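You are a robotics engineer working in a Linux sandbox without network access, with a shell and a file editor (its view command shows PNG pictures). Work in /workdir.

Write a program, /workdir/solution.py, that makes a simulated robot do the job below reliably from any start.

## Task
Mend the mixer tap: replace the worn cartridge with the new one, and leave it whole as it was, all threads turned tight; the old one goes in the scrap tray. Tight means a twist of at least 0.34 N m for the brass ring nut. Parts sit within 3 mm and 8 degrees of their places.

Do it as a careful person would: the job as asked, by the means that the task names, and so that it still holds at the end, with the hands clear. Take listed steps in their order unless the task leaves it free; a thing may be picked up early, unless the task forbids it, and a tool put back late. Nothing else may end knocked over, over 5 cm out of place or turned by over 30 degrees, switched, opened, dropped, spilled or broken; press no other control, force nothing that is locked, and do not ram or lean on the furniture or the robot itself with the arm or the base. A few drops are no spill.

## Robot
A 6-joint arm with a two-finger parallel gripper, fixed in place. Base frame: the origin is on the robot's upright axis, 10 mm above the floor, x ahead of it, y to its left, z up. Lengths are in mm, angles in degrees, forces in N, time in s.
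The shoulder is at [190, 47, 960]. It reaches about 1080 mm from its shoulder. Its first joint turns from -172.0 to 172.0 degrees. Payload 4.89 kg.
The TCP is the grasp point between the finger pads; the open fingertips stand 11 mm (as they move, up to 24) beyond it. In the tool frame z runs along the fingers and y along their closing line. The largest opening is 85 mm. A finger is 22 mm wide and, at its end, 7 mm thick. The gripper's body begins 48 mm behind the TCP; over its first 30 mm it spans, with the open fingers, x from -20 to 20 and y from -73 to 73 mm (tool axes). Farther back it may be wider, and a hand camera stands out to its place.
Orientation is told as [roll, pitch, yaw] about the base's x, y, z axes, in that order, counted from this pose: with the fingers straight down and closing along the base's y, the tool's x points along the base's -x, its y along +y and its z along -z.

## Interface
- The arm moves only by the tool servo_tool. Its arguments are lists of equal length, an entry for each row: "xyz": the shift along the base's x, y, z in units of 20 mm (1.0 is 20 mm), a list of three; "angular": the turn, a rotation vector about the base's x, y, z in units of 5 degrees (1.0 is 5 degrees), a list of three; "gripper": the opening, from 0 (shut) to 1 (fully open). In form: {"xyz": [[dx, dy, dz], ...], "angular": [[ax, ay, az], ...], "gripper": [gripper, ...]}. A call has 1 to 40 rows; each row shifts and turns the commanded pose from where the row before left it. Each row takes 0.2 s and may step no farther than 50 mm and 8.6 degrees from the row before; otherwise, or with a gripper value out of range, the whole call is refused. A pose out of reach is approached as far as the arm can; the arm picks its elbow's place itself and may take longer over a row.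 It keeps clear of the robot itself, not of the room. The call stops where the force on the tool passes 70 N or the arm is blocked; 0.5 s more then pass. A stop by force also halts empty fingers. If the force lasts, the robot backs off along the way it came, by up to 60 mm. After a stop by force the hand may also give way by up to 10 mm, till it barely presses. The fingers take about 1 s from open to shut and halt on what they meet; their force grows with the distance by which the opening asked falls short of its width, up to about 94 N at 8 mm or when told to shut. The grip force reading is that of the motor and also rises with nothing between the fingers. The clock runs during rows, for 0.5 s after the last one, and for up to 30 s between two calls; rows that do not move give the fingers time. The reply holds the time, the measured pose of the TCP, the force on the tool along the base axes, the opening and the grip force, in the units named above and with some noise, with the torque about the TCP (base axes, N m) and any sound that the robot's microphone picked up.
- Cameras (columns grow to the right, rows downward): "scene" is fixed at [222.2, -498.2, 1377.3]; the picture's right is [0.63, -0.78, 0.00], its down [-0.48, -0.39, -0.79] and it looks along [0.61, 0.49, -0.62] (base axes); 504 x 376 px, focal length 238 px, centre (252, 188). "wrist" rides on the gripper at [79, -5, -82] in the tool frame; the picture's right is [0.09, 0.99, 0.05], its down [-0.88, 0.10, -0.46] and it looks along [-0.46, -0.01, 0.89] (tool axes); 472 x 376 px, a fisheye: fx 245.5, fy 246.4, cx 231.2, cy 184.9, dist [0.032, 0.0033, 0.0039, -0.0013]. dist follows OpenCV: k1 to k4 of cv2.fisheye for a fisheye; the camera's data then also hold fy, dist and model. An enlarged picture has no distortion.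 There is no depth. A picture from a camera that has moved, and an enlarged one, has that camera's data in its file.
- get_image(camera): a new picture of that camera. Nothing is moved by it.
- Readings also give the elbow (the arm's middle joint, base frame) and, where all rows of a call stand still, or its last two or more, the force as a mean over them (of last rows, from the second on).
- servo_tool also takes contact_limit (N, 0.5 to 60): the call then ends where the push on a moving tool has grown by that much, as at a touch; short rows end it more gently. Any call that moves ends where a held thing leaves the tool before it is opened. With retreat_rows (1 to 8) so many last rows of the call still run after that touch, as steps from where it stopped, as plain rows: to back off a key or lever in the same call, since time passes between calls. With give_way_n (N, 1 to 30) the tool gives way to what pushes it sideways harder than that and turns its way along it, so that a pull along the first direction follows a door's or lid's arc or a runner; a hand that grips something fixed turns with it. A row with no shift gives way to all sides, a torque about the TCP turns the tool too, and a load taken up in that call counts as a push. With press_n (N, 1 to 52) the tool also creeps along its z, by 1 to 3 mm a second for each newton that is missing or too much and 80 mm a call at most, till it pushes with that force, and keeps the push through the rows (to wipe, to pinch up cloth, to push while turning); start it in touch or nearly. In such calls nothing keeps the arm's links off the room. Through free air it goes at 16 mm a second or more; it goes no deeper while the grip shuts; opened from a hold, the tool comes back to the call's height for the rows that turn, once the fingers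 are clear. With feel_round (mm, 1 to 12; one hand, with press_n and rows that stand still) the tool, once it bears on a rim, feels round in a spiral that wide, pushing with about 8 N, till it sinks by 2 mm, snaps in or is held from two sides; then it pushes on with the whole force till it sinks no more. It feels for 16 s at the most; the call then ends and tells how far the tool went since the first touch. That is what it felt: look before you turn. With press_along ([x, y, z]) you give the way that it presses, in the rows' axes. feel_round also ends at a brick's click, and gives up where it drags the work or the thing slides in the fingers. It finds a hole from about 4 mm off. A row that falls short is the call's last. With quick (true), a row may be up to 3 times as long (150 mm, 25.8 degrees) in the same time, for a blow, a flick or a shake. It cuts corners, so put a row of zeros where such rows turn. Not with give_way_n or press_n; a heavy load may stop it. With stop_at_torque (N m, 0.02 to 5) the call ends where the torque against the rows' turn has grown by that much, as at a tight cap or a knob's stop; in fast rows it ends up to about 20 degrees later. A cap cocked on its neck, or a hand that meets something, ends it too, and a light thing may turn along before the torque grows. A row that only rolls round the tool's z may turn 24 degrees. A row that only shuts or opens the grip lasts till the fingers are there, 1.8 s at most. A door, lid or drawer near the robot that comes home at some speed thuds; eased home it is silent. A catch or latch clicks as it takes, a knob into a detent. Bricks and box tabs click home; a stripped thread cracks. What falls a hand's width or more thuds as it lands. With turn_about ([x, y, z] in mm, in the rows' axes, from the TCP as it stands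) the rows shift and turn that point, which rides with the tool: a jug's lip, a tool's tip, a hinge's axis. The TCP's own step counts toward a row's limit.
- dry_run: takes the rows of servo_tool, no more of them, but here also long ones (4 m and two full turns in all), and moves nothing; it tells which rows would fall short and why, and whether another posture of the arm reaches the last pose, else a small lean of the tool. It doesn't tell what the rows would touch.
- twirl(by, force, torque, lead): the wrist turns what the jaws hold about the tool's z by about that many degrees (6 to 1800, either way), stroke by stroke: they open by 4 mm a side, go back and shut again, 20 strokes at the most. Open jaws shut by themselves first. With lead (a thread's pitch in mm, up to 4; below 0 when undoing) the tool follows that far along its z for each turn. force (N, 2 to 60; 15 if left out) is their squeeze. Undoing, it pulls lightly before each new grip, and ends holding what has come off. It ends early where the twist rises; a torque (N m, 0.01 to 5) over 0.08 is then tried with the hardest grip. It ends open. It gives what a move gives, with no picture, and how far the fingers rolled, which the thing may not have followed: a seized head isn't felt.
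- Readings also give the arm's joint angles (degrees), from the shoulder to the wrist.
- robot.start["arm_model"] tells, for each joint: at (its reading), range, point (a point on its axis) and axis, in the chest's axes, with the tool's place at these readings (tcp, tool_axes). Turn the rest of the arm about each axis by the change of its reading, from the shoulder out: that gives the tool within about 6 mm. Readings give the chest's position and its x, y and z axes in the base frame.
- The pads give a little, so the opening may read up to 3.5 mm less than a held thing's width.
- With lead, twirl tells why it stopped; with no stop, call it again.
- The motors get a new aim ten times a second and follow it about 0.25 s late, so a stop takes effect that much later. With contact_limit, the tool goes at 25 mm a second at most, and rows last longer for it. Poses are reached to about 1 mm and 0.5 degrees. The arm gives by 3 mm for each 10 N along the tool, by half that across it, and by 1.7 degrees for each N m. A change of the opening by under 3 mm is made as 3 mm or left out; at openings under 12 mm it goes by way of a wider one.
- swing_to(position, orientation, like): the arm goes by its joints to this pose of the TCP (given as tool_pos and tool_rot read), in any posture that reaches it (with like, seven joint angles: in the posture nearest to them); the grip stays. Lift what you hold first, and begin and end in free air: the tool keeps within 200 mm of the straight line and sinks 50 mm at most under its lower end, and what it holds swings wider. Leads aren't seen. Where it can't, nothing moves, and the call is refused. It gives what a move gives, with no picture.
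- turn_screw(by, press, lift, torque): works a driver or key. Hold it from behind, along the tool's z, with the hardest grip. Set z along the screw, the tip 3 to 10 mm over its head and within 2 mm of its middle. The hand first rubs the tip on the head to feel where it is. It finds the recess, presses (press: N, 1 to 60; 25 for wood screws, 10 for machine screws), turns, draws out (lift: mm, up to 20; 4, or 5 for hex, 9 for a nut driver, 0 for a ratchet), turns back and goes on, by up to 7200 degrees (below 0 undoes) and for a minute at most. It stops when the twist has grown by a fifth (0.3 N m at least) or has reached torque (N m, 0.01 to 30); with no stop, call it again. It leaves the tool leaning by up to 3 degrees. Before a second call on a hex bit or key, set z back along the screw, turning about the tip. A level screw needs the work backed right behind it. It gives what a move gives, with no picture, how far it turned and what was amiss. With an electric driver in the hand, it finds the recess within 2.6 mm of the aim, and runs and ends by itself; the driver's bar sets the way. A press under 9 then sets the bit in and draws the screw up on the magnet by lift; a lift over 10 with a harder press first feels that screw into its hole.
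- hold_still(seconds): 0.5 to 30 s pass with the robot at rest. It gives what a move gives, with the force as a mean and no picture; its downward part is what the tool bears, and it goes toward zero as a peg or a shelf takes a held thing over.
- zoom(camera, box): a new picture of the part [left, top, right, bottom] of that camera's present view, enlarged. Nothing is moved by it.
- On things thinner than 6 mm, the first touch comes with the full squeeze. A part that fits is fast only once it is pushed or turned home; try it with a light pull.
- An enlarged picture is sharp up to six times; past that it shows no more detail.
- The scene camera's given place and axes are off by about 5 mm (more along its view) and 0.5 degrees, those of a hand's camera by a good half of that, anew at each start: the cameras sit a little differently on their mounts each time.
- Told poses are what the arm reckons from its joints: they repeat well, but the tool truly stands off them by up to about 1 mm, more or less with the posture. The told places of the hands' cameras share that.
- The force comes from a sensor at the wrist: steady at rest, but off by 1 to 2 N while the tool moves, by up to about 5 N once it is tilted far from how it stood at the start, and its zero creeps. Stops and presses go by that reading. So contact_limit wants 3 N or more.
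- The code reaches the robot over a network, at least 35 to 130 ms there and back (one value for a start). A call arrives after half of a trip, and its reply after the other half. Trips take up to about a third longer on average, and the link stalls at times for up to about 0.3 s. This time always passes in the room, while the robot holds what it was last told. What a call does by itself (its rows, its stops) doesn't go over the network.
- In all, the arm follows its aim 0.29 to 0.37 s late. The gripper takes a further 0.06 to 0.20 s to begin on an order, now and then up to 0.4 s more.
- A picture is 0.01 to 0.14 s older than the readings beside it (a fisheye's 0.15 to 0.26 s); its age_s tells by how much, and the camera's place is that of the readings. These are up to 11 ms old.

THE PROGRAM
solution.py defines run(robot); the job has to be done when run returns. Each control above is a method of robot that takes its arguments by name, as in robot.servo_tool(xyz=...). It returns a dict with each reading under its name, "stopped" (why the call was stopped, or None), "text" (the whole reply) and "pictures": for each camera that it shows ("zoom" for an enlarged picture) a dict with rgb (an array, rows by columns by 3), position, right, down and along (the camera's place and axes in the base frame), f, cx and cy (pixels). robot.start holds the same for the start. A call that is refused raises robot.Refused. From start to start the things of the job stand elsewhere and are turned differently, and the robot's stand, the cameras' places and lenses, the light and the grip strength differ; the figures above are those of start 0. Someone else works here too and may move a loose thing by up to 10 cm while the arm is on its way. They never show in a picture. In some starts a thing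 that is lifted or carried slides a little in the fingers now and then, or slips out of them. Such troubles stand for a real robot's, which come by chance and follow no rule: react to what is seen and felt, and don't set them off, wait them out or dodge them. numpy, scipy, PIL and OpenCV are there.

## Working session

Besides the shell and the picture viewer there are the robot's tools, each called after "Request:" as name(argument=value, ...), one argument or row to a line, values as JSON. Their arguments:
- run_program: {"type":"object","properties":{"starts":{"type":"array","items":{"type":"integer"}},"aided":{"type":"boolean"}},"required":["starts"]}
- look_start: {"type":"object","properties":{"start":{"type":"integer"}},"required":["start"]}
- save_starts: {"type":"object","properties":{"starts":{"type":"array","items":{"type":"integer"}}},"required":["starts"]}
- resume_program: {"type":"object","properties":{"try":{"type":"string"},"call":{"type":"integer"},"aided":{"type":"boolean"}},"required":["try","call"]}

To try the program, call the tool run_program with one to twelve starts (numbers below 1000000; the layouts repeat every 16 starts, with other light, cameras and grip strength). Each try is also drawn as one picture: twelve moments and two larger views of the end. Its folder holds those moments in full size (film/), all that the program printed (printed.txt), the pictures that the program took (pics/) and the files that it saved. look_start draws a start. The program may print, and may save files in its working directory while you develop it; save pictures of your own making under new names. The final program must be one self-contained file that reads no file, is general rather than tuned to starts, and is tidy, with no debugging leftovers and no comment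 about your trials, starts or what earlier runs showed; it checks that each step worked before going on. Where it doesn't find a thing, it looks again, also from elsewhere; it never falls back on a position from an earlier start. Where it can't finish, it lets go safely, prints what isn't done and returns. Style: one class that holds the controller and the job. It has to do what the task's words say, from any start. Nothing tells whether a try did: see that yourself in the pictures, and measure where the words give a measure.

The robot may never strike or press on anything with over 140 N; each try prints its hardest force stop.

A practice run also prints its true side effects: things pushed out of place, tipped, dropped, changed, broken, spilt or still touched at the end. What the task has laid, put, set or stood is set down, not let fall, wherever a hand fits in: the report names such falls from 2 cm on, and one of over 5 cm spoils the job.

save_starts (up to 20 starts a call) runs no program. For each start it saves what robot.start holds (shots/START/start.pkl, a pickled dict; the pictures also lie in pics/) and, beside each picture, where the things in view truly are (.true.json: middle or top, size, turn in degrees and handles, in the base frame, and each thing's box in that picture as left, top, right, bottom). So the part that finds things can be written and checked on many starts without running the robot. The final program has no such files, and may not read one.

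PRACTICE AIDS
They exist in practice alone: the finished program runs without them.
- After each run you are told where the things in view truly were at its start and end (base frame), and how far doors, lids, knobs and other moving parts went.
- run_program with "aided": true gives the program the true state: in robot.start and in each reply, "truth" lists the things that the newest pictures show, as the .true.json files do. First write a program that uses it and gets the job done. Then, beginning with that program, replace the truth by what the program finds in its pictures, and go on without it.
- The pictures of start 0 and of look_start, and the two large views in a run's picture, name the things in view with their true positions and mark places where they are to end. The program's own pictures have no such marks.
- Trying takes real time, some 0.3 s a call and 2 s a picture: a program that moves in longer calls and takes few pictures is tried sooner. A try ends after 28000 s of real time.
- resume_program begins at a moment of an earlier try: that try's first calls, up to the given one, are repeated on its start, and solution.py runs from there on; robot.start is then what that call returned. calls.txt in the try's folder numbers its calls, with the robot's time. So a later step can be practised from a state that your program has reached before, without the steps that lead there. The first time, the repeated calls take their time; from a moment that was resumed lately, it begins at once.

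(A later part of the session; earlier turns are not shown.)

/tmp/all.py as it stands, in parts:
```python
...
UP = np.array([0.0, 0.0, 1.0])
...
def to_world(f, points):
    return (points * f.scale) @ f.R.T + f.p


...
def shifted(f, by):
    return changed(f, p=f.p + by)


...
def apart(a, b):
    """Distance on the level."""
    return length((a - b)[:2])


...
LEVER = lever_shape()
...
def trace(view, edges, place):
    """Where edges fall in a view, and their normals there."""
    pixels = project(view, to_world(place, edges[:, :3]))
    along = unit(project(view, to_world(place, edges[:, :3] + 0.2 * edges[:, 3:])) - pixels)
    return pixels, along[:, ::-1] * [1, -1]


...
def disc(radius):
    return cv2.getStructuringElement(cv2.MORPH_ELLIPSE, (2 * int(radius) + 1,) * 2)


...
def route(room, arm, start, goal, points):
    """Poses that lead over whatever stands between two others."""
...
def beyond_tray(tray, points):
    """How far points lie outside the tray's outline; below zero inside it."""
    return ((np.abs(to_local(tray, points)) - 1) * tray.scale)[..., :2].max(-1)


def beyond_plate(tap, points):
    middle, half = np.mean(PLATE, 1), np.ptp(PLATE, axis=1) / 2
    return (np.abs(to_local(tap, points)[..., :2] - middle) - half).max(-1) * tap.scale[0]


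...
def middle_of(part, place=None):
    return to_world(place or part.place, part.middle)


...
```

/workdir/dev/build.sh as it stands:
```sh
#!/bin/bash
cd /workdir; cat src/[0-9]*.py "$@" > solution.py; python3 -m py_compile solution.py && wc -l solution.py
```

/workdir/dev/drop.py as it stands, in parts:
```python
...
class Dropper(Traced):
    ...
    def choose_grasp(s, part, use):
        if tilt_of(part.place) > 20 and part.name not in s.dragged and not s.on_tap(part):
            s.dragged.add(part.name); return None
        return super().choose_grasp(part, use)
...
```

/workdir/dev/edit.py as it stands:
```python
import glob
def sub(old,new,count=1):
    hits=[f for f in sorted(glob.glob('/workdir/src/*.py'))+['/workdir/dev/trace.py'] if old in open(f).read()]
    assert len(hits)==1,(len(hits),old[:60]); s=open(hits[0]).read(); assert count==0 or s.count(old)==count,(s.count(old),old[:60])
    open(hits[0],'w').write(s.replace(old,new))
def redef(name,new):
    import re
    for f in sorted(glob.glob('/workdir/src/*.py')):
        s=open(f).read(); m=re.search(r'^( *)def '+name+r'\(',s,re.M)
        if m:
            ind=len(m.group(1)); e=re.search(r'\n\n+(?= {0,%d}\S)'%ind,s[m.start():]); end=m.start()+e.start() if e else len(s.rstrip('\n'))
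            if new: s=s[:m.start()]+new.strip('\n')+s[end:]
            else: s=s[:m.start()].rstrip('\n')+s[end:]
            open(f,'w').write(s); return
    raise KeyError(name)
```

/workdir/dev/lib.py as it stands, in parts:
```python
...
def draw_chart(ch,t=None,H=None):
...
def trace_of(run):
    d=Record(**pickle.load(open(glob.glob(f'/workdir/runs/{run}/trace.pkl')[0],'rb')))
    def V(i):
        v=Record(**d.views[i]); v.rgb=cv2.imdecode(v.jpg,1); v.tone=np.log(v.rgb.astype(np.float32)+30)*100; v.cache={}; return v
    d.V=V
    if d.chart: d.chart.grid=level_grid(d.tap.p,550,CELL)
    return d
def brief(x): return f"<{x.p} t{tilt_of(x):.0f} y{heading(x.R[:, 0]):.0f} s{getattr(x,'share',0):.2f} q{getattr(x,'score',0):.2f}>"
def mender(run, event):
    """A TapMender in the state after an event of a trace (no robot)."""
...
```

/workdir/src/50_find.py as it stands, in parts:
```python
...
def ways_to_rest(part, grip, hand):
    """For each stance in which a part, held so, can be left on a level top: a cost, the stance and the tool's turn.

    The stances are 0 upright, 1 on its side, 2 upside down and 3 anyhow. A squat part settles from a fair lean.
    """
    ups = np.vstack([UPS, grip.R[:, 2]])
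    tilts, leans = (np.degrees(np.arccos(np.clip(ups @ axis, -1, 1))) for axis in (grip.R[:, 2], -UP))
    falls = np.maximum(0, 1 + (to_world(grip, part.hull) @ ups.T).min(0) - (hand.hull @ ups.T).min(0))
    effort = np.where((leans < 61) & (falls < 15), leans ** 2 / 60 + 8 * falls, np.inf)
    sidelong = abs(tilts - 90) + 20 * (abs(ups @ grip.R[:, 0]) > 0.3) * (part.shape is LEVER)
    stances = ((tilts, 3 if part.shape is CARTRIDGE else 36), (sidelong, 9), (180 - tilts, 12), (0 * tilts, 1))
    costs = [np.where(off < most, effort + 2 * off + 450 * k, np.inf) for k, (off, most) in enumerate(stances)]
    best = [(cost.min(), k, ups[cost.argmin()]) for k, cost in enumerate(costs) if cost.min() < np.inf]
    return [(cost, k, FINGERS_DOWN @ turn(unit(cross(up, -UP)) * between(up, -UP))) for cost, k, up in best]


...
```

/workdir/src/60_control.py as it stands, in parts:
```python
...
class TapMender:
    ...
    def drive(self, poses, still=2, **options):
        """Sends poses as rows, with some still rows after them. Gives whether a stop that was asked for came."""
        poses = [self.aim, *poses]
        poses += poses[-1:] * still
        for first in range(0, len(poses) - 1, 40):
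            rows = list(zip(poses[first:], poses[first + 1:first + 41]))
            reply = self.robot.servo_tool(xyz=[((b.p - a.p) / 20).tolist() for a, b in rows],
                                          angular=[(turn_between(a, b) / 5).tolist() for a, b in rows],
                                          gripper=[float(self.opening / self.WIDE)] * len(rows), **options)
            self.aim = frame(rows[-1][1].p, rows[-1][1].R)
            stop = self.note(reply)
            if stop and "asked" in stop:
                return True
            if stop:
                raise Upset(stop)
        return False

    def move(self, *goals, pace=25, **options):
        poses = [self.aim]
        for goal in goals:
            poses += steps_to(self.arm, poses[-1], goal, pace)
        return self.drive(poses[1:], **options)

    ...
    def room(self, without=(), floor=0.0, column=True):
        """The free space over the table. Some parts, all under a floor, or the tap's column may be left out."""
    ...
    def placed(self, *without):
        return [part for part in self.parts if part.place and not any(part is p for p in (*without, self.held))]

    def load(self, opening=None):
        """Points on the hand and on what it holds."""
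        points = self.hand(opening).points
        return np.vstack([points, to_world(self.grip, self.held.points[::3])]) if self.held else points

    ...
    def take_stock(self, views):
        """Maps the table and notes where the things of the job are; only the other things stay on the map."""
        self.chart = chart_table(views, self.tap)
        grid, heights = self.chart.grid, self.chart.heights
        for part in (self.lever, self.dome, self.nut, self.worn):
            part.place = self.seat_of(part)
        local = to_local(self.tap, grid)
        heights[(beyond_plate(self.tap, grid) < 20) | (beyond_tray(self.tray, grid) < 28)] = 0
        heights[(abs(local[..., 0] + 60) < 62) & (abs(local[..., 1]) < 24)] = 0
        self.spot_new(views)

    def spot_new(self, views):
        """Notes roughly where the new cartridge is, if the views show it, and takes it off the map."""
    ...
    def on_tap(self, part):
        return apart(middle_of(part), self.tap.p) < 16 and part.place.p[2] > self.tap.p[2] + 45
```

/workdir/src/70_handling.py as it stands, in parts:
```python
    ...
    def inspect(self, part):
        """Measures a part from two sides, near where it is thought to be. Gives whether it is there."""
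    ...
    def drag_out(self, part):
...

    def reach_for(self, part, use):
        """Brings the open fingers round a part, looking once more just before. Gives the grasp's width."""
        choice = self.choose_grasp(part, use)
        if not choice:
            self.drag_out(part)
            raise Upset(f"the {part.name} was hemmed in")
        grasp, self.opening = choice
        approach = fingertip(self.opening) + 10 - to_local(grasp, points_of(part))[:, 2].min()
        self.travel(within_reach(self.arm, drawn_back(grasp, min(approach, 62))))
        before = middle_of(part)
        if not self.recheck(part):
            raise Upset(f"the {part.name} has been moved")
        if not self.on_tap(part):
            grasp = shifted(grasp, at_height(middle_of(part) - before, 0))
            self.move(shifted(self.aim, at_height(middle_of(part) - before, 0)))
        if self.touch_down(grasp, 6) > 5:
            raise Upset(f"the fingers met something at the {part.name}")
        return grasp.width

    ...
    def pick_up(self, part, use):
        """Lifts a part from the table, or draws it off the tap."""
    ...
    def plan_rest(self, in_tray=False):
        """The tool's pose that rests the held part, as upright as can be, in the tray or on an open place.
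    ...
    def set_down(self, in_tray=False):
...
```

```bash
cd /workdir && for s in 35 48 52 54 56; do echo "## $s"; grep -B7 -A9 ' \. \[.*left the tool' runs/026_start$s/log.txt | grep -v 'search_\|find \|!! \|recover\|proud\|put_on\|take_off' | sed -E 's/ T \[[^]]*\]//' | cut -c1-135; done
```

```text
## 35
  75    = guesses [<[ 272.9 -573.8  859. ] t91 y-61 s0.60>]
  80    = inspect lever True <[ 273.1 -574.2  858.8] t90 y-61 s0.60> v33 ERR [ 0.3 -0.8  3.1] tilt 90/90 yaw -89
  80   pick_up lever f
  80    drag_out lever
  93     . [ 260.6 -574.1  904.6] off [-0.6 -0.3  2.6] F [-0.2  0.4  4.7] g 0.0 29.9 
  94     . [ 275.4 -574.2  904.6] off [-9.8 -0.4  2.6] F [-1.2 -0.1 -0.4] g 2.0 0.6 stopped in row 7: the held thing left the tool; the
 102    = inspect lever True <[ 283.6 -573.8  858.5] t90 y-61 s0.63> v35 ERR [-0.3 -0.6  1.9] tilt 90/90 yaw -89
 102   pick_up lever f
--
 437    . [ 194.7 -735.8  980.1] off [-0.1  0.8  0.6] F [-0.8  1.6  3.7] g 30.9 0.3 
 438    . [ 194.6 -735.9  980. ] off [-0.2  0.7  4. ] F [-0.6  1.9  9.7] g 30.9 0.1 
 439    . [ 194.6 -736.1  979.9] off [-0.2  0.5  7.4] F [-0.8  2.5 15.3] g 31.3 1.3 
 440    . [ 194.3 -736.1  979.8] off [-0.5  0.3 10.8] F [ 0.8  3.  22.4] g 31.6 2.8 
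 441    . [ 194.5 -736.   979.7] off [-0.3  0.1 14.2] F [-1.   2.5 27.9] g 31.6 3.7 
 442    . [ 194.8 -735.7  979.1] off [ 0.1  0.2 17.1] F [ 0.4  3.5 32.9] g 28.9 6.1  heard: snap
 443    . [ 194.7 -734.6  978.8] off [-0.1  1.1 -0.3] F [-0.4 -0.9  1.4] g 31.6 0.6 stopped in row 6: the held thing left the tool; the
 451    = inspect dome True <[ 194.7 -736.4  916. ] t0 y-51 s0.89> v100 ERR [-0.3 -0.4  3.3] tilt 0/0 yaw -1
 451   press_on dome
## 48
 101    . [ 888.1 -179.7  858.6] off [ 0.   0.1 -0.6] F [-1.  -1.  -5.3] g 46.0 34.0 
 102    . [ 888.1 -179.5  859.9] off [ 0.   0.3 -0.6] F [-0.8  3.  -5.7] g 46.0 33.9 
 103    . [ 888.1 -179.5  859.9] off [ 0.   0.3 -5.6] F [  1.3   2.5 -14.4] g 46.0 33.7 
 104    . [ 888.1 -179.5  859.9] off [0.  0.3 0.9] F [-2.4  3.6 -3.2] g 46.0 33.9 
 109    . [ 888.1 -179.4  860.8] off [ 0.1 -0.1 -1. ] F [-0.1  2.6 -4.8] g 45.6 35.9 
 110    . [ 888.1 -179.5  860.8] off [ 0.1 -0.2 -6. ] F [  1.9   1.8 -13.4] g 45.6 35.7 
 115    . [ 887.9 -179.7  861.2] off [-0.2 -0.3 -1.1] F [-0.1 -2.9 -3.1] g 45.2 33.0 
 120    . [ 887.8 -179.6  891.5] off [-0.3  0.  -5.9] F [-0.3  0.1 -0.5] g 41.2 0.1 stopped in row 6: the held thing left the tool; the
 128    = inspect ring nut True <[ 888.2 -180.   837.3] t0 y4 s0.80> v35 ERR [0.2 0.  4.1] tilt 0/0 yaw 1
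 128   unscrew
## 52
 444    = inspect dome True <[805.  235.4 683.2] t90 y-31 s0.76> v97 ERR [0.4 0.3 2.1] tilt 90/90 yaw -2
 444   pick_up dome f
 444    = choose_grasp [<[785.4 240.3 693.1] t180 y-104> 56.5]
 446    = recheck dome True <[805.  235.9 682.7] t90 y-37 s0.69> v99 ERR [0.3 0.7 1.7] tilt 90/90 yaw 7
 448    = touch_down 0.5
 449    . [785.8 240.8 693. ] off [ 0.5  0.1 -0.1] F [-0.3  0.   0.6] g 34.9 0.3 stopped in row 3: the held thing left the tool; the co
 457    = inspect dome True <[805.1 239.7 697.1] t180 y143 s0.83> v100 old [20.2 -0.2 -4.1] tilt 180/90 yaw 7
 457   pick_up dome f
## 54
 272   pick_up lever f
 272    = choose_grasp [<[ 678.9 -100.   866.9] t180 y161> 46.1]
 274    = recheck lever True <[ 675.  -114.6  854.7] t91 y161 s0.64> v94 ERR [ 0.7  0.1 -2.1] tilt 91/90 yaw -90
 276    = touch_down 0.4
 279    = check_grip lever 2.2 <[ 674.6 -114.1  869.3] t91 y161 s0.67> v95 ERR [ 0.4  0.6 -1.1] tilt 91/90 yaw -90
 279   set_down
 280    DROP lever <[ 679.2 -100.   896.4] t165 y159>
 282    . [ 679.7 -100.1  899.3] off [0.6 0.  2.8] F [-0.  -1.   2.4] g 25.6 0.0 stopped in row 2: the held thing left the tool; the co
 290    = inspect lever True <[ 672.1 -115.1  856.6] t90 y155 s0.57> v96 ERR [0.5 0.9 1.1] tilt 90/90 yaw -89
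 290   pick_up lever f
 290    = choose_grasp [<[ 678.4 -101.4  866.7] t165 y155> 46.1]
## 56
 356    . [ 821.5 -302.8  893.3] off [0.2 0.  3.5] F [-1.2  0.7  6.1] g 26.4 0.0 
 357    . [ 821.6 -302.9  893.2] off [ 0.3 -0.1  6.9] F [-2.3  1.3 11.7] g 26.7 0.3 
 358    . [ 821.6 -303.   893.1] off [ 0.5 -0.3 10.3] F [-3.6  2.1 17.1] g 26.7 0.7 
 359    . [ 821.4 -303.1  893. ] off [ 0.6 -0.6 13.7] F [-2.6  1.7 23.6] g 27.3 1.8 
 360    . [ 821.6 -302.8  892.6] off [ 1.  -0.4 16.8] F [-3.4  2.  28.2] g 29.1 7.4 
 361    . [ 821.6 -302.7  893. ] off [ 1.3 -0.5 20.7] F [-4.   2.9 35.1] g 25.1 7.4 
 362    . [ 821.1 -302.4  892.2] off [ 1.1 -0.4 23.4] F [-3.7  3.4 39.4] g 25.1 7.3  heard: snap
 363    . [ 821.4 -302.5  892.3] off [ 0.3 -0.1  0.1] F [ 0.   0.3 -0.6] g 27.3 0.0 stopped in row 6: the held thing left the tool; the
 371    = inspect dome True <[ 820.9 -303.3  831.9] t0 y-3 s0.92> v73 ERR [-0.1 -0.3 -1. ] tilt 0/0 yaw 1
 371   press_on dome
--
 382    . [ 820.2 -303.3  892.1] off [ 0.4 -0.7 20.8] F [-4.8  0.9 38.8] g 26.0 6.8 
 383    . [ 820.2 -303.3  892.1] off [ 0.8 -0.7 24.3] F [-5.9  1.5 44.1] g 26.0 6.5 
 384    . [ 820.1 -303.3  892.1] off [ 1.2 -0.8 27.8] F [-3.8  3.2 50.8] g 26.0 6.6 
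 385    . [ 820.1 -303.3  892.1] off [ 1.5 -1.1 30. ] F [-4.8  1.7 54.4] g 26.0 7.3 
 386    . [ 820.  -303.3  892.1] off [ 1.8 -1.3 31.1] F [-1.7  0.4 56. ] g 26.0 6.7 
 387    . [ 820.  -303.2  892.1] off [ 1.8 -1.2 32.1] F [-1.8  0.5 57.7] g 26.0 7.3 
 388    . [ 820.  -303.3  892.1] off [ 1.8 -1.3 33.1] F [-2.1  0.7 59.4] g 26.0 7.1 
 389    . [ 820.  -303.1  892.5] off [0.  0.2 0.4] F [0.4 0.  0.5] g 27.3 0.2 stopped in row 8: the held thing left the tool; the comma
 397    = inspect dome True <[ 821.1 -303.6  831.4] t0 y-4 s0.91> v75 ERR [ 0.1 -0.6 -1.4] tilt 0/0 yaw -0
 397   press_on dome
--
 407    . [ 820.8 -303.6  892. ] off [ 0.9 -0.9 21.2] F [-3.3  2.6 38.7] g 24.5 3.6 
 408    . [ 820.8 -303.6  892. ] off [ 1.1 -1.1 24.7] F [-4.3  3.1 43.9] g 24.8 4.6 
 409    . [ 820.8 -303.5  892. ] off [ 1.5 -1.2 28.2] F [-3.3  1.4 50.5] g 25.1 6.2 
 410    . [ 820.6 -303.7  891.9] off [ 1.6 -1.6 30.3] F [-3.5  2.9 54.1] g 25.7 6.8 
 411    . [ 820.7 -303.6  891.9] off [ 2.  -1.7 31.5] F [-4.1  1.8 55.9] g 25.7 7.1 
 412    . [ 820.7 -303.6  891.9] off [ 2.3 -1.9 32.5] F [-1.3  0.6 57.3] g 25.7 7.2 
 413    . [ 820.7 -303.6  891.9] off [ 2.3 -1.9 33.5] F [-1.5  0.8 58.9] g 25.7 7.3 
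 414    . [ 820.6 -303.9  892.1] off [-0.1 -0.3  0.2] F [0.1 1.4 2.4] g 26.7 0.0 stopped in row 9: the held thing left the tool; the co
 422    = inspect dome True <[ 821.1 -303.5  831.5] t0 y-3 s0.92> v77 ERR [ 0.1 -0.5 -1.4] tilt 0/0 yaw -0
 422   press_on dome
--
 432    . [ 820.8 -303.6  892.2] off [ 0.8 -0.7 21.3] F [-3.7  2.8 39.1] g 24.8 5.2 
 433    . [ 820.6 -303.6  892.2] off [ 0.9 -1.  24.8] F [-2.1  2.2 45.5] g 25.1 5.4 
 434    . [ 820.6 -303.7  892.1] off [ 1.1 -1.3 28.2] F [-3.1  2.8 50.9] g 25.1 6.8 
 435    . [ 820.7 -303.5  892.1] off [ 1.4 -1.3 30.4] F [-4.   1.6 54.3] g 25.7 6.8 
 436    . [ 820.5 -303.7  892.1] off [ 1.6 -1.6 31.5] F [-1.3  2.  56. ] g 25.7 7.7 
 437    . [ 820.5 -303.7  892.1] off [ 1.7 -1.8 32.5] F [-1.7  0.7 57.6] g 25.7 8.0 
 438    . [ 820.5 -303.6  892.1] off [ 1.7 -1.7 33.5] F [-2.   0.8 59.3] g 26.0 7.6 
 439    . [ 819.9 -302.9  892.4] off [-0.6  0.7  0.3] F [2.1 0.3 2.4] g 26.7 0.0 stopped in row 9: the held thing left the tool; the co
 448    = inspect dome True <[ 820.9 -303.2  831.8] t0 y-4 s0.92> v79 ERR [-0.1 -0.2 -1.1] tilt 0/0 yaw -1
 448   press_on dome
```

```bash
cd /workdir && cat > dev/moved.py <<'E'
import pickle,sys,glob,numpy as np
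for p in sorted(glob.glob(f'/workdir/runs/{sys.argv[1]}/trace.pkl')):
    d=pickle.load(open(p,'rb')); last={}
    for v in d['views']:
        for n,t in v['truth'].items():
            if 'centre' not in t or any(w in n for w in('cartridge','dome','lever','nut')): continue
            if n in last and np.linalg.norm(np.subtract(t['centre'],last[n][1]))>3: print(p.split('/')[-2],n,last[n],'->',v['call'],t['centre'],t['tilt'])
            last[n]=(v['call'],t['centre'])
E
python3 dev/moved.py '02[456]_*'; grep -n 'DROP' runs/026_start55/log.txt;  sed -n '/DROP/,$p' runs/026_start55/log.txt | grep ' \. \[\|inspect' | head -20 | cut -c1-150
```

```text
024_start32 scrap tray (212, [818.0, 5.0, 766.0]) -> 222 [819.0, -3.0, 766.0] 0
024_start40 scrap tray (108, [741.0, -24.0, 778.0]) -> 118 [746.0, -21.0, 778.0] 0
025_start46 enamel toothpaste tube (216, [694.0, -443.0, 796.0]) -> 225 [745.0, -374.0, 741.0] 84
025_start47 scrap tray (403, [712.0, 86.0, 698.0]) -> 412 [709.0, 85.0, 698.0] 0
026_start49 scrap tray (282, [819.0, -58.0, 686.0]) -> 291 [822.0, -55.0, 686.0] 0
026_start49 scrap tray (307, [822.0, -55.0, 686.0]) -> 328 [815.0, -52.0, 686.0] 0
026_start49 scrap tray (330, [815.0, -52.0, 686.0]) -> 349 [839.0, -49.0, 686.0] 0
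026_start49 scrap tray (351, [839.0, -49.0, 686.0]) -> 372 [815.0, -48.0, 686.0] 0
026_start49 scrap tray (374, [815.0, -48.0, 686.0]) -> 394 [829.0, -49.0, 686.0] 0
026_start49 scrap tray (396, [829.0, -49.0, 686.0]) -> 415 [839.0, -46.0, 686.0] 0
026_start49 scrap tray (417, [839.0, -46.0, 686.0]) -> 437 [828.0, -48.0, 686.0] 0
026_start49 scrap tray (440, [828.0, -48.0, 686.0]) -> 460 [842.0, -44.0, 686.0] 0
026_start49 scrap tray (462, [842.0, -44.0, 686.0]) -> 483 [822.0, -50.0, 686.0] 0
026_start49 scrap tray (485, [822.0, -50.0, 686.0]) -> 504 [829.0, -47.0, 686.0] 0
026_start49 scrap tray (506, [829.0, -47.0, 686.0]) -> 526 [816.0, -55.0, 686.0] 0
026_start55 scrap tray (161, [780.0, 8.0, 699.0]) -> 217 [703.0, 202.0, 699.0] 0
82: 162    DROP ring nut <[ 802.5 -201.1 1052.5] t171 y-145>
 163    . [ 802.3 -200.6 1053.4] off [-0.2  0.5  0.9] F [ 0.1 -0.4 -0.6] T [0.04, 0.0, -0.01] g 65.5 0.0  heard: thud, thud
 172    = inspect ring nut False None v36 truth [791.0, -218.0, 845.0] 1
 181    = inspect ring nut False <[1191.   174.8  708.8] t90 y-57 s0.66> v46 ERR [-5.6 -3.7  0.9] tilt 90/90 yaw -2
 205    = inspect ring nut False <[1187.5  172.2  717.2] t88 y-59 s0.70> v65 ERR [-9.5 -6.6  9.6] tilt 88/90 yaw -4
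 245    = inspect ring nut False <[1196.5  178.9  708.1] t90 y-56 s0.66> v97 ERR [-0.   0.4  0.1] tilt 90/90 yaw -1
 249    = inspect ring nut False None v97 truth [1204.0, 168.0, 708.0] 90
```

```bash
cd /workdir && cat > /tmp/p.py <<'E'
exec(open('/workdir/dev/lib.py').read())
import functools; trace_of=functools.lru_cache(1)(trace_of)
for path in sorted(glob.glob('/workdir/runs/02[46]_start*/trace.pkl')):
    run=path.split('/')[-2]; d=trace_of(run); out=[]
    for i,(a,b) in enumerate(zip(d.events,d.events[1:])):
        if a['kind']==b['kind']=='check_grip' and a['views'] and b['views'] and apart(a['place'].p,b['place'].p)>40:
            m,_=mender(run,i); way=route(m.room(),m.arm,m.aim,d.V(b['views'][-1]).hand,m.load())
            out.append(f"{a['part'][0]}{max(to_world(p,to_world(m.grip,m.held.hull))[:,2].min() for p in way)-m.tap.p[2]:.0f}/{apart(a['place'].p,b['place'].p):.0f}")
    print(run,*out)
d=trace_of('026_start55'); k=[i for i,e in enumerate(d.events) if e['kind']=='check_grip' and e['views']][-1]; m,d=mender('026_start55',k); g=m.plan_rest(); print(brief(m.aim),brief(g))
print([round(p.p[2]-m.tap.p[2]) for p in route(m.room(),m.arm,m.aim,shifted(g,16*UP),m.load())])
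cv2.imwrite('/tmp/m.png',cv2.resize(draw_chart(m.chart,d.views[20]['truth'],m.room().heights),None,fx=1.6,fy=1.6))
E
python3 /tmp/p.py
```

```text
024_start32 l153/171 d155/147
024_start33 l146/170 d144/163 r150/104 w105/227 n104/130 r150/107 d147/162 l143/169
024_start34 l169/155 d170/166 r166/179 w119/311 n118/120 r169/180 d170/166 l168/155
024_start35 l166/184 d166/184
024_start36 l165/149 d165/197 r165/154 w115/231 n115/220 r165/155 d163/198 l164/150
024_start37 l149/157 d155/145 r177/260 w108/218 n101/142 r179/260 d154/145 l155/156
024_start38 l169/176 d170/190 r170/161 w118/216 n114/130 r170/160 d168/192 l170/156
024_start39 l159/144 d152/172 r160/139 w110/228 n109/193 r160/137
024_start40 l146/144 d143/164
024_start41 l152/162 d155/130 r152/263 w109/263 n110/144 r155/264 d153/130 l150/162
024_start42 l149/155 d155/144 r155/160 w108/204 n104/113 r155/162 d154/144 l155/155
024_start43 l169/151 d169/181 r169/176 w115/300 n115/150 r170/175 d168/182 l169/151
026_start2 l170/156 d96/501 r167/168 w119/311 n118/120 r169/191 d165/215 l170/155
026_start35 d165/184 r170/145 w119/278 n119/185 r169/135 d170/185 l168/223
026_start48 l152/173 d150/152 r149/150 w45/134 n100/94 r152/167 d155/154 l151/175
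026_start49 l146/169 d144/163 r150/105 w105/226 n105/476
026_start52 l165/149 d158/193 r164/150 w49/113 n115/219 r165/151 d25/119 d165/238 l165/150
026_start53 l151/156 d150/166
026_start54 l28/60 l28/42 l17/52 l26/60 l34/50 l116/321 d170/191 r168/268 w118/215 n120/145 r169/265 d168/191 l170/289
026_start55 l160/146 d153/174
026_start56 l145/144 d144/163 r143/165 w105/291 n104/169 r143/164 d148/165 l143/217
026_start57 l153/162 d155/130 r155/263 n109/144 r155/261 d154/105 l150/163
026_start60 l160/173 d161/182 r162/157 w114/248 n115/102 r165/322 d165/183 l162/170
026_start61 l151/147 d152/173 r151/165 w109/195 n105/246 r152/163 d28/81 d149/180 l151/146
<[ 791.3 -217.5  859.6] t180 y-142 s0.00 q0.00> <[861.1 -92.6 714. ] t180 y-165 s0.00 q0.00>
[181, 339, 366, 393, 400, 398, 381, 360, 339, 289, 240, 191, 142, 92, 43, 43]
```

View /tmp/m.png

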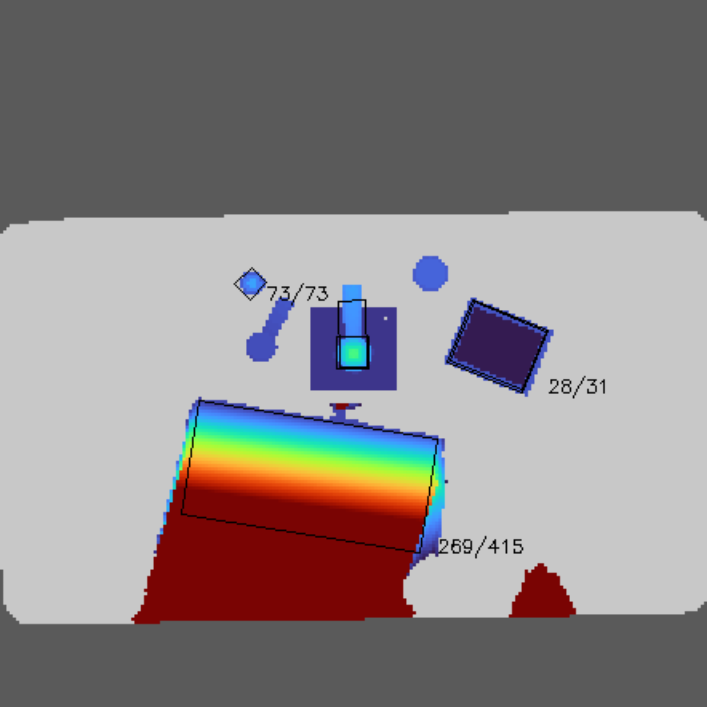

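```bash
cd /workdir && cat > /tmp/e.py <<'E'
exec(open('/workdir/dev/edit.py').read())
sub('''            if stop and "asked" in stop:
                return True
''','''            if stop and "asked" in stop:
                return True
            if stop and "left the tool" in stop and not self.held:
                return self.move(poses[-1], pace=5, **options)
''')
sub('''        heights[(beyond_plate(self.tap, grid) < 20) | (beyond_tray(self.tray, grid) < 28)] = 0
        heights[(abs(local[..., 0] + 60) < 62) & (abs(local[..., 1]) < 24)] = 0
        self.spot_new(views)
''','''        away = np.minimum(beyond_plate(self.tap, grid) - 20, beyond_tray(self.tray, grid) - 28)
        heights[(away < 0) | ((abs(local[..., 0] + 60) < 62) & (abs(local[..., 1]) < 24))] = 0
        self.spot_new(views)
        remnants = (away < 45) & ~ndimage.binary_dilation(ndimage.binary_opening(heights > 40, disc(2)), disc(3))
        heights[remnants] = np.minimum(heights[remnants], 40)
''')
sub('''        if not choice:
            self.drag_out(part)
            raise''','''        if not choice:
            self.make_room(part)
            raise''')
sub('''    def reach_for(self, part, use):''','''    def make_room(self, part):
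        """Takes a neighbour away from a part that can't be grasped, or else drags the part out."""
        for other in self.placed(part):
            near = apart(middle_of(other), middle_of(part)) < 70 and not self.on_tap(other)
            if near and self.inspect(other) and self.choose_grasp(other, self.rest_cost):
                self.pick_up(other, self.rest_cost)
                return self.set_down()
        return self.drag_out(part)

    def reach_for(self, part, use):''')
E
python3 /tmp/e.py; grep -v ' \. \[' runs/026_start54/log.txt | sed -n '/DROP lever/,$p' | grep -v 'search_\|find \|!! take_off\|recover\|proud\|take_off\|pick_up l\|recheck' | head -70 | cut -c1-140
```

```text
  46    DROP lever <[ 777.2 -300.8  958.5] t153 y149>
  48    !! set_down test drop of the lever
  56    = inspect lever False None v23 truth [731.0, -292.0, 849.0] 90
  57    guesses lever
  63    = guesses [<[ 768.1 -302.8  856.5] t89 y-43 s0.65>]
  67    = inspect lever True <[ 768.2 -302.5  856. ] t90 y-43 s0.61> v31 ERR [ 0.9 -0.5  2.2] tilt 90/90 yaw -90
  67    drag_out lever
  81    !! pick_up the lever was hemmed in
  89    = inspect lever False None v33 truth [701.0, -329.0, 845.0] 177
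  90    guesses lever
  98    = guesses [<[ 723.7 -355.1  862.1] t177 y-53 s0.64>]
 102    = inspect lever True <[ 723.5 -355.4  862.1] t178 y-51 s0.75> v43 ERR [1.  0.5 1. ] tilt 178/177 yaw 180
 102    = choose_grasp [<[ 721.8 -348.7  857.3] t142 y-76> 64.1]
 106    = touch_down 1.6
 109    = check_grip lever 9.3 <[ 723.  -354.   874.6] t171 y-49 s0.70> v46 ERR [-0.5  2.9  3.1] tilt 171/177 yaw -179
 109   set_down
 112    = check_grip lever 13.3 <[ 727.3 -373.2  888.3] t102 y-48 s0.68> v47 ERR [2.3 3.4 0.4] tilt 102/102 yaw -140
 114    = check_grip lever 6.4 <[ 720.2 -372.8  886.8] t99 y-62 s0.73> v48 ERR [3.5 1.7 0.2] tilt 99/95 yaw -113
 116    = check_grip lever 0.3 <[ 722.3 -371.4  886.6] t99 y-62 s0.69> v49 ERR [ 3.7  2.1 -0. ] tilt 99/95 yaw -113
 121    = touch_down 1.9
 129    = inspect lever True <[ 770.6 -339.1  862. ] t178 y-54 s0.57> v50 ERR [2.2 0.3 0.3] tilt 178/177 yaw 178
 129    = choose_grasp [<[ 765.4 -336.8  855.4] t142 y157> 64.1]
 133    = touch_down 1.9
 136    = check_grip lever 3.7 <[ 771.7 -337.7  875.3] t177 y-51 s0.66> v53 ERR [ 0.8 -0.   0.6] tilt 177/177 yaw -179
 136   set_down
 139    = check_grip lever 1.1 <[ 723.5 -373.2  884.7] t94 y130 s0.51> v54 ERR [-0.1 -1.5 -0.6] tilt 94/95 yaw 110
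 141    = touch_down 1.4
 142    !! set_down the lever didn't come to rest where it should
 144   = check_grip lever 4.9 <[ 721.8 -370.6  880.1] t95 y130 s0.52> v55 ERR [-1.5  0.3 -3.6] tilt 95/96 yaw 115
 147   = touch_down 35.1
 154    = inspect lever True <[ 705.8 -283.   863.1] t178 y138 s0.65> v56 ERR [0.4 0.1 2. ] tilt 178/177 yaw 179
 154    = choose_grasp [<[ 708.7 -289.7  858.6] t142 y-66> 55.1]
 159    = touch_down 2.9
 162    = check_grip lever 4.5 <[ 704.6 -280.7  875.2] t177 y138 s0.58> v59 ERR [-0.5  2.1  0.9] tilt 177/177 yaw 179
 162   set_down
 165    = check_grip lever 9.6 <[ 690.1 -319.9  883.6] t94 y50 s0.55> v60 ERR [ 2.1 -2.8  2.5] tilt 94/97 yaw -111
 167    = check_grip lever 1.0 <[ 690.9 -318.3  884.4] t96 y47 s0.60> v61 ERR [ 0.9 -2.8  2.2] tilt 96/99 yaw -123
 169    = touch_down 1.4
 170    !! set_down the lever didn't come to rest where it should
 172   = check_grip lever 0.6 <[ 691.2 -318.1  879.5] t96 y48 s0.55> v62 ERR [ 1.3 -2.8  1.5] tilt 96/99 yaw -122
 175   = touch_down 35.7
 182    = inspect lever False None v63 truth [663.0, -26.0, 845.0] 177
 183    guesses lever
 185    = guesses [<[689.3 -48.6 863. ] t178 y-42 s0.76>]
 189    = inspect lever True <[689.5 -48.2 862.7] t178 y-42 s0.68> v67 ERR [1.2 0.9 1.4] tilt 178/177 yaw 179
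 189    = choose_grasp [<[695.6 -49.9 857. ] t139 y165> 64.1]
 193    = touch_down 1.7
 196    = check_grip lever 10.2 <[690.8 -47.7 870.7] t177 y-41 s0.75> v70 ERR [ 3.2 -1.2 -5.4] tilt 177/177 yaw 180
 196   set_down
 198    = check_grip lever 9.6 <[661.8 -90.4 888. ] t94 y-78 s0.78> v71 ERR [ 0.1 -1.5  2.1] tilt 94/96 yaw 108
 201    = check_grip lever 1.5 <[666.4 -90.7 887.4] t93 y-77 s0.74> v72 ERR [ 1.3 -0.7  2.5] tilt 93/96 yaw 109
 206    = touch_down 9.8
 214    = inspect lever False None v73 truth [713.0, -53.0, 845.0] 177
 215    guesses lever
 220    = guesses [<[724.1 -84.3 836.2] t5 y-60 s0.45>]
 224    = inspect lever True <[723.8 -85.7 862.8] t178 y-71 s0.65> v80 ERR [-0.1 -0.   1.7] tilt 178/177 yaw -179
 224    = choose_grasp [<[718.6 -80.3 858.5] t142 y-46> 64.1]
 229    = touch_down 0.9
 232    = check_grip lever 6.3 <[724.4 -83.  874.1] t178 y-72 s0.68> v83 ERR [ 0.4  0.1 -2.5] tilt 178/177 yaw -180
 232   set_down
 235    = check_grip lever 11.3 <[665.6 -95.2 885.5] t92 y112 s0.73> v84 ERR [ 0.1 -2.1  1.1] tilt 92/94 yaw 104
 237    = check_grip lever 13.3 <[663.8 -94.7 885.3] t88 y105 s0.73> v85 ERR [-3.9 -4.7  1.9] tilt 88/94 yaw 97
 239    = check_grip lever 0.5 <[665.  -93.9 886.6] t99 y112 s0.73> v86 ERR [-3.7 -5.5  3.4] tilt 99/105 yaw 130
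 244    = touch_down 3.0
 252    = inspect lever True <[702.6 -60.8 865.6] t168 y130 s0.75> v87 ERR [0.7 0.8 1.6] tilt 168/168 yaw -179
 252    = choose_grasp [<[702.  -57.1 857.7] t128 y-79> 64.1]
 256    = touch_down 0.7
 259    = check_grip lever 0.9 <[702.8 -58.8 878.2] t169 y130 s0.79> v90 ERR [-0.1  2.8 -0.2] tilt 169/168 yaw -179
 259   set_down
 261    = check_grip lever 3.2 <[ 674.9 -100.8  888.1] t95 y153 s0.73> v91 ERR [-0.9  1.9  1.7] tilt 95/96 yaw -110
```

```bash
cd /workdir && cat > /tmp/e.py <<'E'
exec(open('/workdir/dev/edit.py').read())
sub('''    sidelong = abs(tilts - 90) + 20 * (abs(ups @ grip.R[:, 0]) > 0.3) * (part.shape is LEVER)
''','''    sidelong = abs(tilts - 90)
    if part.shape is LEVER:
        sidelong = abs(tilts - 80) + 20 * (abs(ups @ grip.R[:, 0] - 0.05) > 0.2)
''')
E
python3 /tmp/e.py; cat dev/t_regrasp.py; python3 dev/t_regrasp.py 2>&1 | cut -c1-220
```

```text
exec(open('/workdir/dev/lib.py').read())
def settle(m,part):
    p=part.place; t=tilt_of(p); z=p.R[:,2]; goal=UP if t<45 else -UP if t>135 else unit(at_height(z,0))
    part.place=resting(part,turn(unit(cross(z,goal))*between(z,goal))@p.R,p.scale,at_height(middle_of(part),m.tap.p[2]))
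def simulate(m,part):
    out=[]
    for k in range(6):
        if tilt_of(part.place)<8: return True,out
        t=time.time()
        try:
            g,o=m.choose_grasp(part,m.rest_cost); m.aim=g; m.opening=g.width-4.5; m.held=part; m.grip=carried(part.place,g,frame())
            pose=m.plan_rest()
        except Upset as u: m.held=None; return False,out+[str(u)]
        a=tilt_of(part.place); part.place=carried(m.grip,frame(),pose); m.held=None; m.aim=pose
        out.append(f"[{a:.0f}>{tilt_of(part.place):.0f} w{g.width:.0f} lean {180-tilt_of(g):.0f}/{180-tilt_of(pose):.0f} fall {points_of(part)[:,2].min()-m.tap.p[2]:.0f} {time.time()-t:.0f}s]"); settle(m,part)
    return False,out
if __name__=='__main__':
  for s in (0,1,2,4,5,7,8,9,10,15):
    d=trace_of(f'022_start{s}'); k=[i for i,e in enumerate(d.events) if e['kind']=='inspect' and e['result']][-1]
    m,d=mender(f'022_start{s}',k); part=next(p for p in m.parts if p.name==d.events[k]['part']); ok,out=simulate(m,part); print(s,part.name,ok,*out)
0 lever False [177>179 w44 lean 17/21 fall 0 1s] [180>180 w44 lean 0/0 fall 0 0s] [180>180 w44 lean 0/0 fall 0 0s] [180>180 w44 lean 0/0 fall 0 1s] [180>180 w44 lean 0/0 fall 0 1s] [180>180 w44 lean 0/0 fall 0 1s]
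Traceback (most recent call last):
  File "/workdir/dev/t_regrasp.py", line 20, in <module>
    m,d=mender(f'022_start{s}',k); part=next(p for p in m.parts if p.name==d.events[k]['part']); ok,out=simulate(m,part); print(s,part.name,ok,*out)
                                                                                                        ~~~~~~~~^^^^^^^^
  File "/workdir/dev/t_regrasp.py", line 11, in simulate
    g,o=m.choose_grasp(part,m.rest_cost); m.aim=g; m.opening=g.width-4.5; m.held=part; m.grip=carried(part.place,g,frame())
    ^^^
TypeError: cannot unpack non-iterable NoneType object
```

```bash
cd /workdir && cat > /tmp/e.py <<'E'
exec(open('/workdir/dev/edit.py').read())
sub('''        sidelong = abs(tilts - 80) + 20 * (abs(ups @ grip.R[:, 0] - 0.05) > 0.2)
''','''        sidelong = abs(tilts - 81) / 2 + 20 * (abs(ups @ grip.R[:, 0]) > 0.3)
''')
E
python3 /tmp/e.py; sed -i 's/except Upset as u/except (Upset,TypeError) as u/' dev/t_regrasp.py; python3 dev/t_regrasp.py 2>&1 | cut -c1-220; dev/build.sh dev/trace.py
```

```text
0 lever True [177>98 w44 lean 57/56 fall 10 0s] [90>34 w28 lean 0/56 fall 6 0s]
1 ring nut False cannot unpack non-iterable NoneType object
2 ring nut True [90>34 w28 lean 0/56 fall 4 0s]
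4 new cartridge True [90>0 w24 lean 30/60 fall 3 0s]
5 dome True [180>90 w48 lean 30/60 fall 0 0s] [90>12 w48 lean 30/48 fall 0 0s]
7 lever True [177>95 w43 lean 43/60 fall 1 0s] [90>36 w28 lean 15/57 fall 1 0s]
8 new cartridge True [90>91 w22 lean 10/9 fall 0 1s] [90>3 w22 lean 30/57 fall 0 0s]
9 lever True [177>99 w43 lean 42/54 fall 0 0s] [90>36 w27 lean 15/57 fall 0 0s]
10 dome True [180>90 w52 lean 30/60 fall 0 1s] [90>6 w52 lean 30/54 fall 0 0s]
15 new cartridge True [90>90 w25 lean 0/0 fall 0 1s] [90>0 w35 lean 30/60 fall 0 0s]
2043 solution.py
```

Request:
run_program(
  starts=[62,63,64,65,66,67,68,69,70,71,72,73],
  aided=true,
)

```text
start 62: the program ran to its end; ended at 826 s after 408 calls; force stops 0; side effects: none; picture: runs/027_start62/film.png
truly, at the start (base frame, mm): new cartridge middle [606.0, -545.0, 754.0], turned -12.0 degrees; chrome dome middle [722.0, -296.0, 806.0], turned -90.0 degrees; tap lever middle [692.0, -296.0, 842.0], turned -90.0 degrees; scrap top [613.0, -169.0, 725.0], turned -71.0 degrees; scrap tray middle [613.0, -169.0, 735.0], turned -71.0 degrees
truly, at the end (base frame, mm): chrome dome middle [722.0, -296.0, 806.0], turned -85.0 degrees; tap lever middle [692.0, -296.0, 842.0], turned -90.0 degrees; worn cartridge middle [613.0, -168.0, 758.0], turned -89.0 degrees; scrap top [613.0, -169.0, 725.0], turned -71.0 degrees; scrap tray middle [613.0, -169.0, 735.0], turned -71.0 degrees; mint foot cream tube middle [756.0, -533.0, 782.0], turned 173.0 degrees; leaflet middle [1006.0, -278.0, 851.0], turned -99.0 degrees; warm light bulb box middle [733.0, 93.0, 770.0], turned 92.0 degrees
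2 retries; The tap is mended.
calls 408 pics 94 real 713

start 63: the program ran to its end; ended at 815 s after 393 calls; force stops 0; side effects: none; picture: runs/027_start63/film.png
truly, at the start (base frame, mm): new cartridge middle [774.0, -302.0, 720.0], turned 25.0 degrees; chrome dome middle [771.0, -157.0, 776.0], turned -87.0 degrees; tap lever middle [739.0, -159.0, 815.0], turned -87.0 degrees; scrap top [711.0, 86.0, 689.0], turned -68.0 degrees; scrap tray middle [711.0, 86.0, 698.0], turned -68.0 degrees
truly, at the end (base frame, mm): chrome dome middle [771.0, -157.0, 776.0], turned -84.0 degrees; tap lever middle [739.0, -159.0, 815.0], turned -87.0 degrees; worn cartridge middle [715.0, 88.0, 724.0], turned -74.0 degrees; scrap top [712.0, 86.0, 689.0], turned -68.0 degrees; scrap tray middle [712.0, 86.0, 698.0], turned -68.0 degrees; leaflet middle [1012.0, -157.0, 809.0], turned -104.0 degrees
1 retries; The tap is mended.
calls 393 pics 85 real 711

start 64: the program ran to its end; ended at 808 s after 394 calls; force stops 0; side effects: none; picture: runs/027_start64/film.png
truly, at the start (base frame, mm): new cartridge middle [933.0, -264.0, 788.0], turned -32.0 degrees; chrome dome middle [888.0, -180.0, 844.0], turned -86.0 degrees; tap lever middle [857.0, -182.0, 883.0], turned -86.0 degrees; scrap top [815.0, 5.0, 756.0], turned -78.0 degrees
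truly, at the end (base frame, mm): chrome dome middle [888.0, -180.0, 844.0], turned -85.0 degrees; tap lever middle [857.0, -182.0, 883.0], turned -86.0 degrees; worn cartridge middle [816.0, 7.0, 792.0], turned -73.0 degrees; scrap top [815.0, 5.0, 756.0], turned -78.0 degrees; curl shampoo bottle middle [703.0, -185.0, 840.0], turned 7.0 degrees; scrap tray middle [815.0, 5.0, 766.0], turned -78.0 degrees; toilet brush middle [1059.0, -387.0, 936.0], turned -125.0 degrees; leaflet middle [1138.0, -81.0, 870.0], turned -93.0 degrees
0 retries; The tap is mended.
calls 394 pics 83 real 722

start 65: the program ran to its end; ended at 817 s after 409 calls; force stops 0; side effects: none; picture: runs/027_start65/film.png
truly, at the start (base frame, mm): new cartridge middle [888.0, -405.0, 706.0], turned 177.0 degrees; chrome dome middle [868.0, -277.0, 759.0], turned -90.0 degrees; tap lever middle [839.0, -277.0, 797.0], turned -90.0 degrees; scrap top [819.0, -58.0, 676.0], turned -53.0 degrees; scrap tray middle [819.0, -58.0, 686.0], turned -53.0 degrees
truly, at the end (base frame, mm): chrome dome middle [868.0, -277.0, 759.0], turned -89.0 degrees; tap lever middle [839.0, -277.0, 797.0], turned -91.0 degrees; worn cartridge middle [819.0, -55.0, 710.0], turned -88.0 degrees; scrap top [819.0, -58.0, 676.0], turned -53.0 degrees; warm light bulb box middle [788.0, -494.0, 723.0], turned 69.0 degrees; scrap tray middle [819.0, -58.0, 686.0], turned -53.0 degrees; leaflet middle [1099.0, -182.0, 794.0], turned -76.0 degrees
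0 retries; The tap is mended.
calls 409 pics 84 real 714

start 66: the program ran to its end; ended at 858 s after 407 calls; force stops 0; side effects: none; picture: runs/027_start66/film.png
truly, at the start (base frame, mm): new cartridge middle [848.0, -346.0, 776.0], turned -172.0 degrees; chrome dome middle [728.0, -351.0, 839.0], turned -91.0 degrees; tap lever middle [694.0, -350.0, 883.0], turned -91.0 degrees; scrap top [720.0, -43.0, 741.0], turned -82.0 degrees; sage refill soap bottle middle [543.0, -238.0, 847.0], turned -12.0 degrees
truly, at the end (base frame, mm): chrome dome middle [728.0, -351.0, 839.0], turned -91.0 degrees; tap lever middle [694.0, -350.0, 883.0], turned -91.0 degrees; worn cartridge middle [723.0, -41.0, 780.0], turned -90.0 degrees; scrap top [720.0, -43.0, 741.0], turned -82.0 degrees; sage refill soap bottle middle [543.0, -238.0, 847.0], turned -12.0 degrees; scrap tray middle [720.0, -43.0, 751.0], turned -82.0 degrees; leaflet middle [1042.0, -366.0, 874.0], turned -101.0 degrees
0 retries; The tap is mended.
calls 407 pics 83 real 732

start 67: the program ran to its end; ended at 244 s after 161 calls; force stops 0; side effects: the hand isn't clear of tp lever; picture: runs/027_start67/film.png
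truly, at the start (base frame, mm): new cartridge middle [28.0, -814.0, 872.0], turned 175.0 degrees; chrome dome middle [195.0, -736.0, 934.0], turned -140.0 degrees; tap lever middle [173.0, -710.0, 978.0], turned -140.0 degrees; scrap top [405.0, -557.0, 836.0], turned -180.0 degrees; scrap tray middle [405.0, -557.0, 847.0], turned -180.0 degrees
truly, at the end (base frame, mm): new cartridge middle [28.0, -814.0, 872.0], turned 175.0 degrees; chrome dome middle [195.0, -736.0, 934.0], turned -140.0 degrees; tap lever middle [19.0, -641.0, 850.0], turned -149.0 degrees; worn cartridge middle [195.0, -736.0, 942.0], turned -140.0 degrees; scrap top [405.0, -557.0, 836.0], turned -180.0 degrees; leaflet middle [336.0, -908.0, 978.0], turned -140.0 degrees; scrap tray middle [405.0, -557.0, 847.0], turned -180.0 degrees; sage refill soap bottle middle [-30.0, -1063.0, 943.0], turned -37.0 degrees
16 retries; Stopped: it didn't work in several attempts. Not done: taking off the 
calls 161 pics 24 real 194

start 68: the program ran to its end; ended at 893 s after 410 calls; force stops 0; side effects: none; picture: runs/027_start68/film.png
truly, at the start (base frame, mm): new cartridge middle [708.0, 91.0, 692.0], turned -11.0 degrees; chrome dome middle [667.0, 307.0, 751.0], turned -47.0 degrees; tap lever middle [644.0, 286.0, 793.0], turned -47.0 degrees; scrap top [482.0, 443.0, 658.0], turned -35.0 degrees
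truly, at the end (base frame, mm): chrome dome middle [667.0, 307.0, 751.0], turned -47.0 degrees; tap lever middle [644.0, 286.0, 793.0], turned -47.0 degrees; worn cartridge middle [483.0, 447.0, 696.0], turned -44.0 degrees; scrap top [482.0, 443.0, 658.0], turned -35.0 degrees; scrap tray middle [482.0, 443.0, 667.0], turned -35.0 degrees; leaflet middle [909.0, 390.0, 776.0], turned -38.0 degrees
0 retries; The tap is mended.
calls 410 pics 83 real 760

start 69: the program ran to its end; ended at 803 s after 393 calls; force stops 0; side effects: none; picture: runs/027_start69/film.png
truly, at the start (base frame, mm): new cartridge middle [978.0, -161.0, 682.0], turned -79.0 degrees; chrome dome middle [851.0, -225.0, 737.0], turned -91.0 degrees; tap lever middle [822.0, -225.0, 776.0], turned -91.0 degrees; scrap top [886.0, -11.0, 650.0], turned -68.0 degrees; tropical insect spray can middle [710.0, -88.0, 715.0], turned -48.0 degrees
truly, at the end (base frame, mm): chrome dome middle [851.0, -225.0, 737.0], turned -88.0 degrees; tap lever middle [822.0, -224.0, 776.0], turned -92.0 degrees; worn cartridge middle [888.0, -10.0, 686.0], turned -74.0 degrees; scrap top [886.0, -11.0, 650.0], turned -68.0 degrees; tropical insect spray can middle [710.0, -88.0, 715.0], turned -48.0 degrees; scrap tray middle [886.0, -11.0, 660.0], turned -68.0 degrees; leaflet middle [1122.0, -225.0, 769.0], turned -95.0 degrees
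0 retries; The tap is mended.
calls 393 pics 83 real 697

start 70: the program ran to its end; ended at 842 s after 400 calls; force stops 0; side effects: none; picture: runs/027_start70/film.png
truly, at the start (base frame, mm): new cartridge middle [835.0, -343.0, 869.0], turned -45.0 degrees; chrome dome middle [824.0, -214.0, 931.0], turned -90.0 degrees; tap lever middle [790.0, -214.0, 973.0], turned -90.0 degrees; scrap top [826.0, -1.0, 834.0], turned -102.0 degrees
truly, at the end (base frame, mm): chrome dome middle [824.0, -214.0, 930.0], turned -89.0 degrees; tap lever middle [790.0, -213.0, 973.0], turned -92.0 degrees; worn cartridge middle [828.0, 1.0, 873.0], turned -90.0 degrees; scrap top [826.0, -1.0, 834.0], turned -102.0 degrees; scrap tray middle [826.0, -1.0, 844.0], turned -102.0 degrees; leaflet middle [1121.0, -154.0, 973.0], turned -81.0 degrees
0 retries; The tap is mended.
calls 400 pics 83 real 724

start 71: the program ran to its end; ended at 794 s after 389 calls; force stops 0; side effects: none; picture: runs/027_start71/film.png
truly, at the start (base frame, mm): new cartridge middle [682.0, -378.0, 722.0], turned 136.0 degrees; chrome dome middle [791.0, -218.0, 779.0], turned -89.0 degrees; tap lever middle [761.0, -218.0, 819.0], turned -89.0 degrees; scrap top [780.0, 8.0, 689.0], turned -112.0 degrees; scrap tray middle [780.0, 8.0, 699.0], turned -112.0 degrees
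truly, at the end (base frame, mm): chrome dome middle [791.0, -218.0, 779.0], turned -87.0 degrees; tap lever middle [761.0, -219.0, 819.0], turned -89.0 degrees; worn cartridge middle [782.0, 10.0, 726.0], turned -89.0 degrees; scrap top [780.0, 8.0, 689.0], turned -112.0 degrees; leaflet middle [984.0, -285.0, 820.0], turned -99.0 degrees; scrap tray middle [780.0, 8.0, 699.0], turned -112.0 degrees
0 retries; The tap is mended.
calls 389 pics 83 real 690

start 72: the program ran to its end; ended at 990 s after 467 calls; force stops 0; side effects: none; picture: runs/027_start72/film.png
truly, at the start (base frame, mm): new cartridge middle [856.0, -470.0, 798.0], turned 158.0 degrees; chrome dome middle [821.0, -303.0, 851.0], turned -93.0 degrees; tap lever middle [792.0, -302.0, 888.0], turned -93.0 degrees; scrap top [741.0, -24.0, 768.0], turned -56.0 degrees
truly, at the end (base frame, mm): chrome dome middle [821.0, -303.0, 851.0], turned -94.0 degrees; tap lever middle [792.0, -301.0, 888.0], turned -94.0 degrees; worn cartridge middle [744.0, -23.0, 802.0], turned -84.0 degrees; scrap top [741.0, -24.0, 768.0], turned -56.0 degrees; scrap tray middle [741.0, -24.0, 778.0], turned -56.0 degrees; leaflet middle [1111.0, -301.0, 888.0], turned -80.0 degrees
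1 retries; The tap is mended.
calls 467 pics 109 real 843

start 73: the program ran to its end; ended at 819 s after 392 calls; force stops 0; side effects: none; picture: runs/027_start73/film.png
truly, at the start (base frame, mm): new cartridge middle [715.0, -322.0, 676.0], turned -92.0 degrees; chrome dome middle [814.0, -216.0, 731.0], turned -85.0 degrees; tap lever middle [783.0, -219.0, 770.0], turned -85.0 degrees; scrap top [789.0, 45.0, 644.0], turned -99.0 degrees; tropical insect spray can middle [648.0, -161.0, 709.0], turned 37.0 degrees; scrap tray middle [789.0, 45.0, 653.0], turned -99.0 degrees
truly, at the end (base frame, mm): chrome dome middle [814.0, -216.0, 731.0], turned -82.0 degrees; tap lever middle [783.0, -218.0, 770.0], turned -86.0 degrees; worn cartridge middle [789.0, 46.0, 679.0], turned -74.0 degrees; scrap top [789.0, 45.0, 644.0], turned -99.0 degrees; tropical insect spray can middle [648.0, -161.0, 709.0], turned 37.0 degrees; scrap tray middle [789.0, 45.0, 653.0], turned -99.0 degrees; spare pink toilet roll middle [791.0, -487.0, 686.0], turned 87.0 degrees; leaflet middle [1081.0, -164.0, 755.0], turned -87.0 degrees
0 retries; The tap is mended.
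calls 392 pics 83 real 697
```

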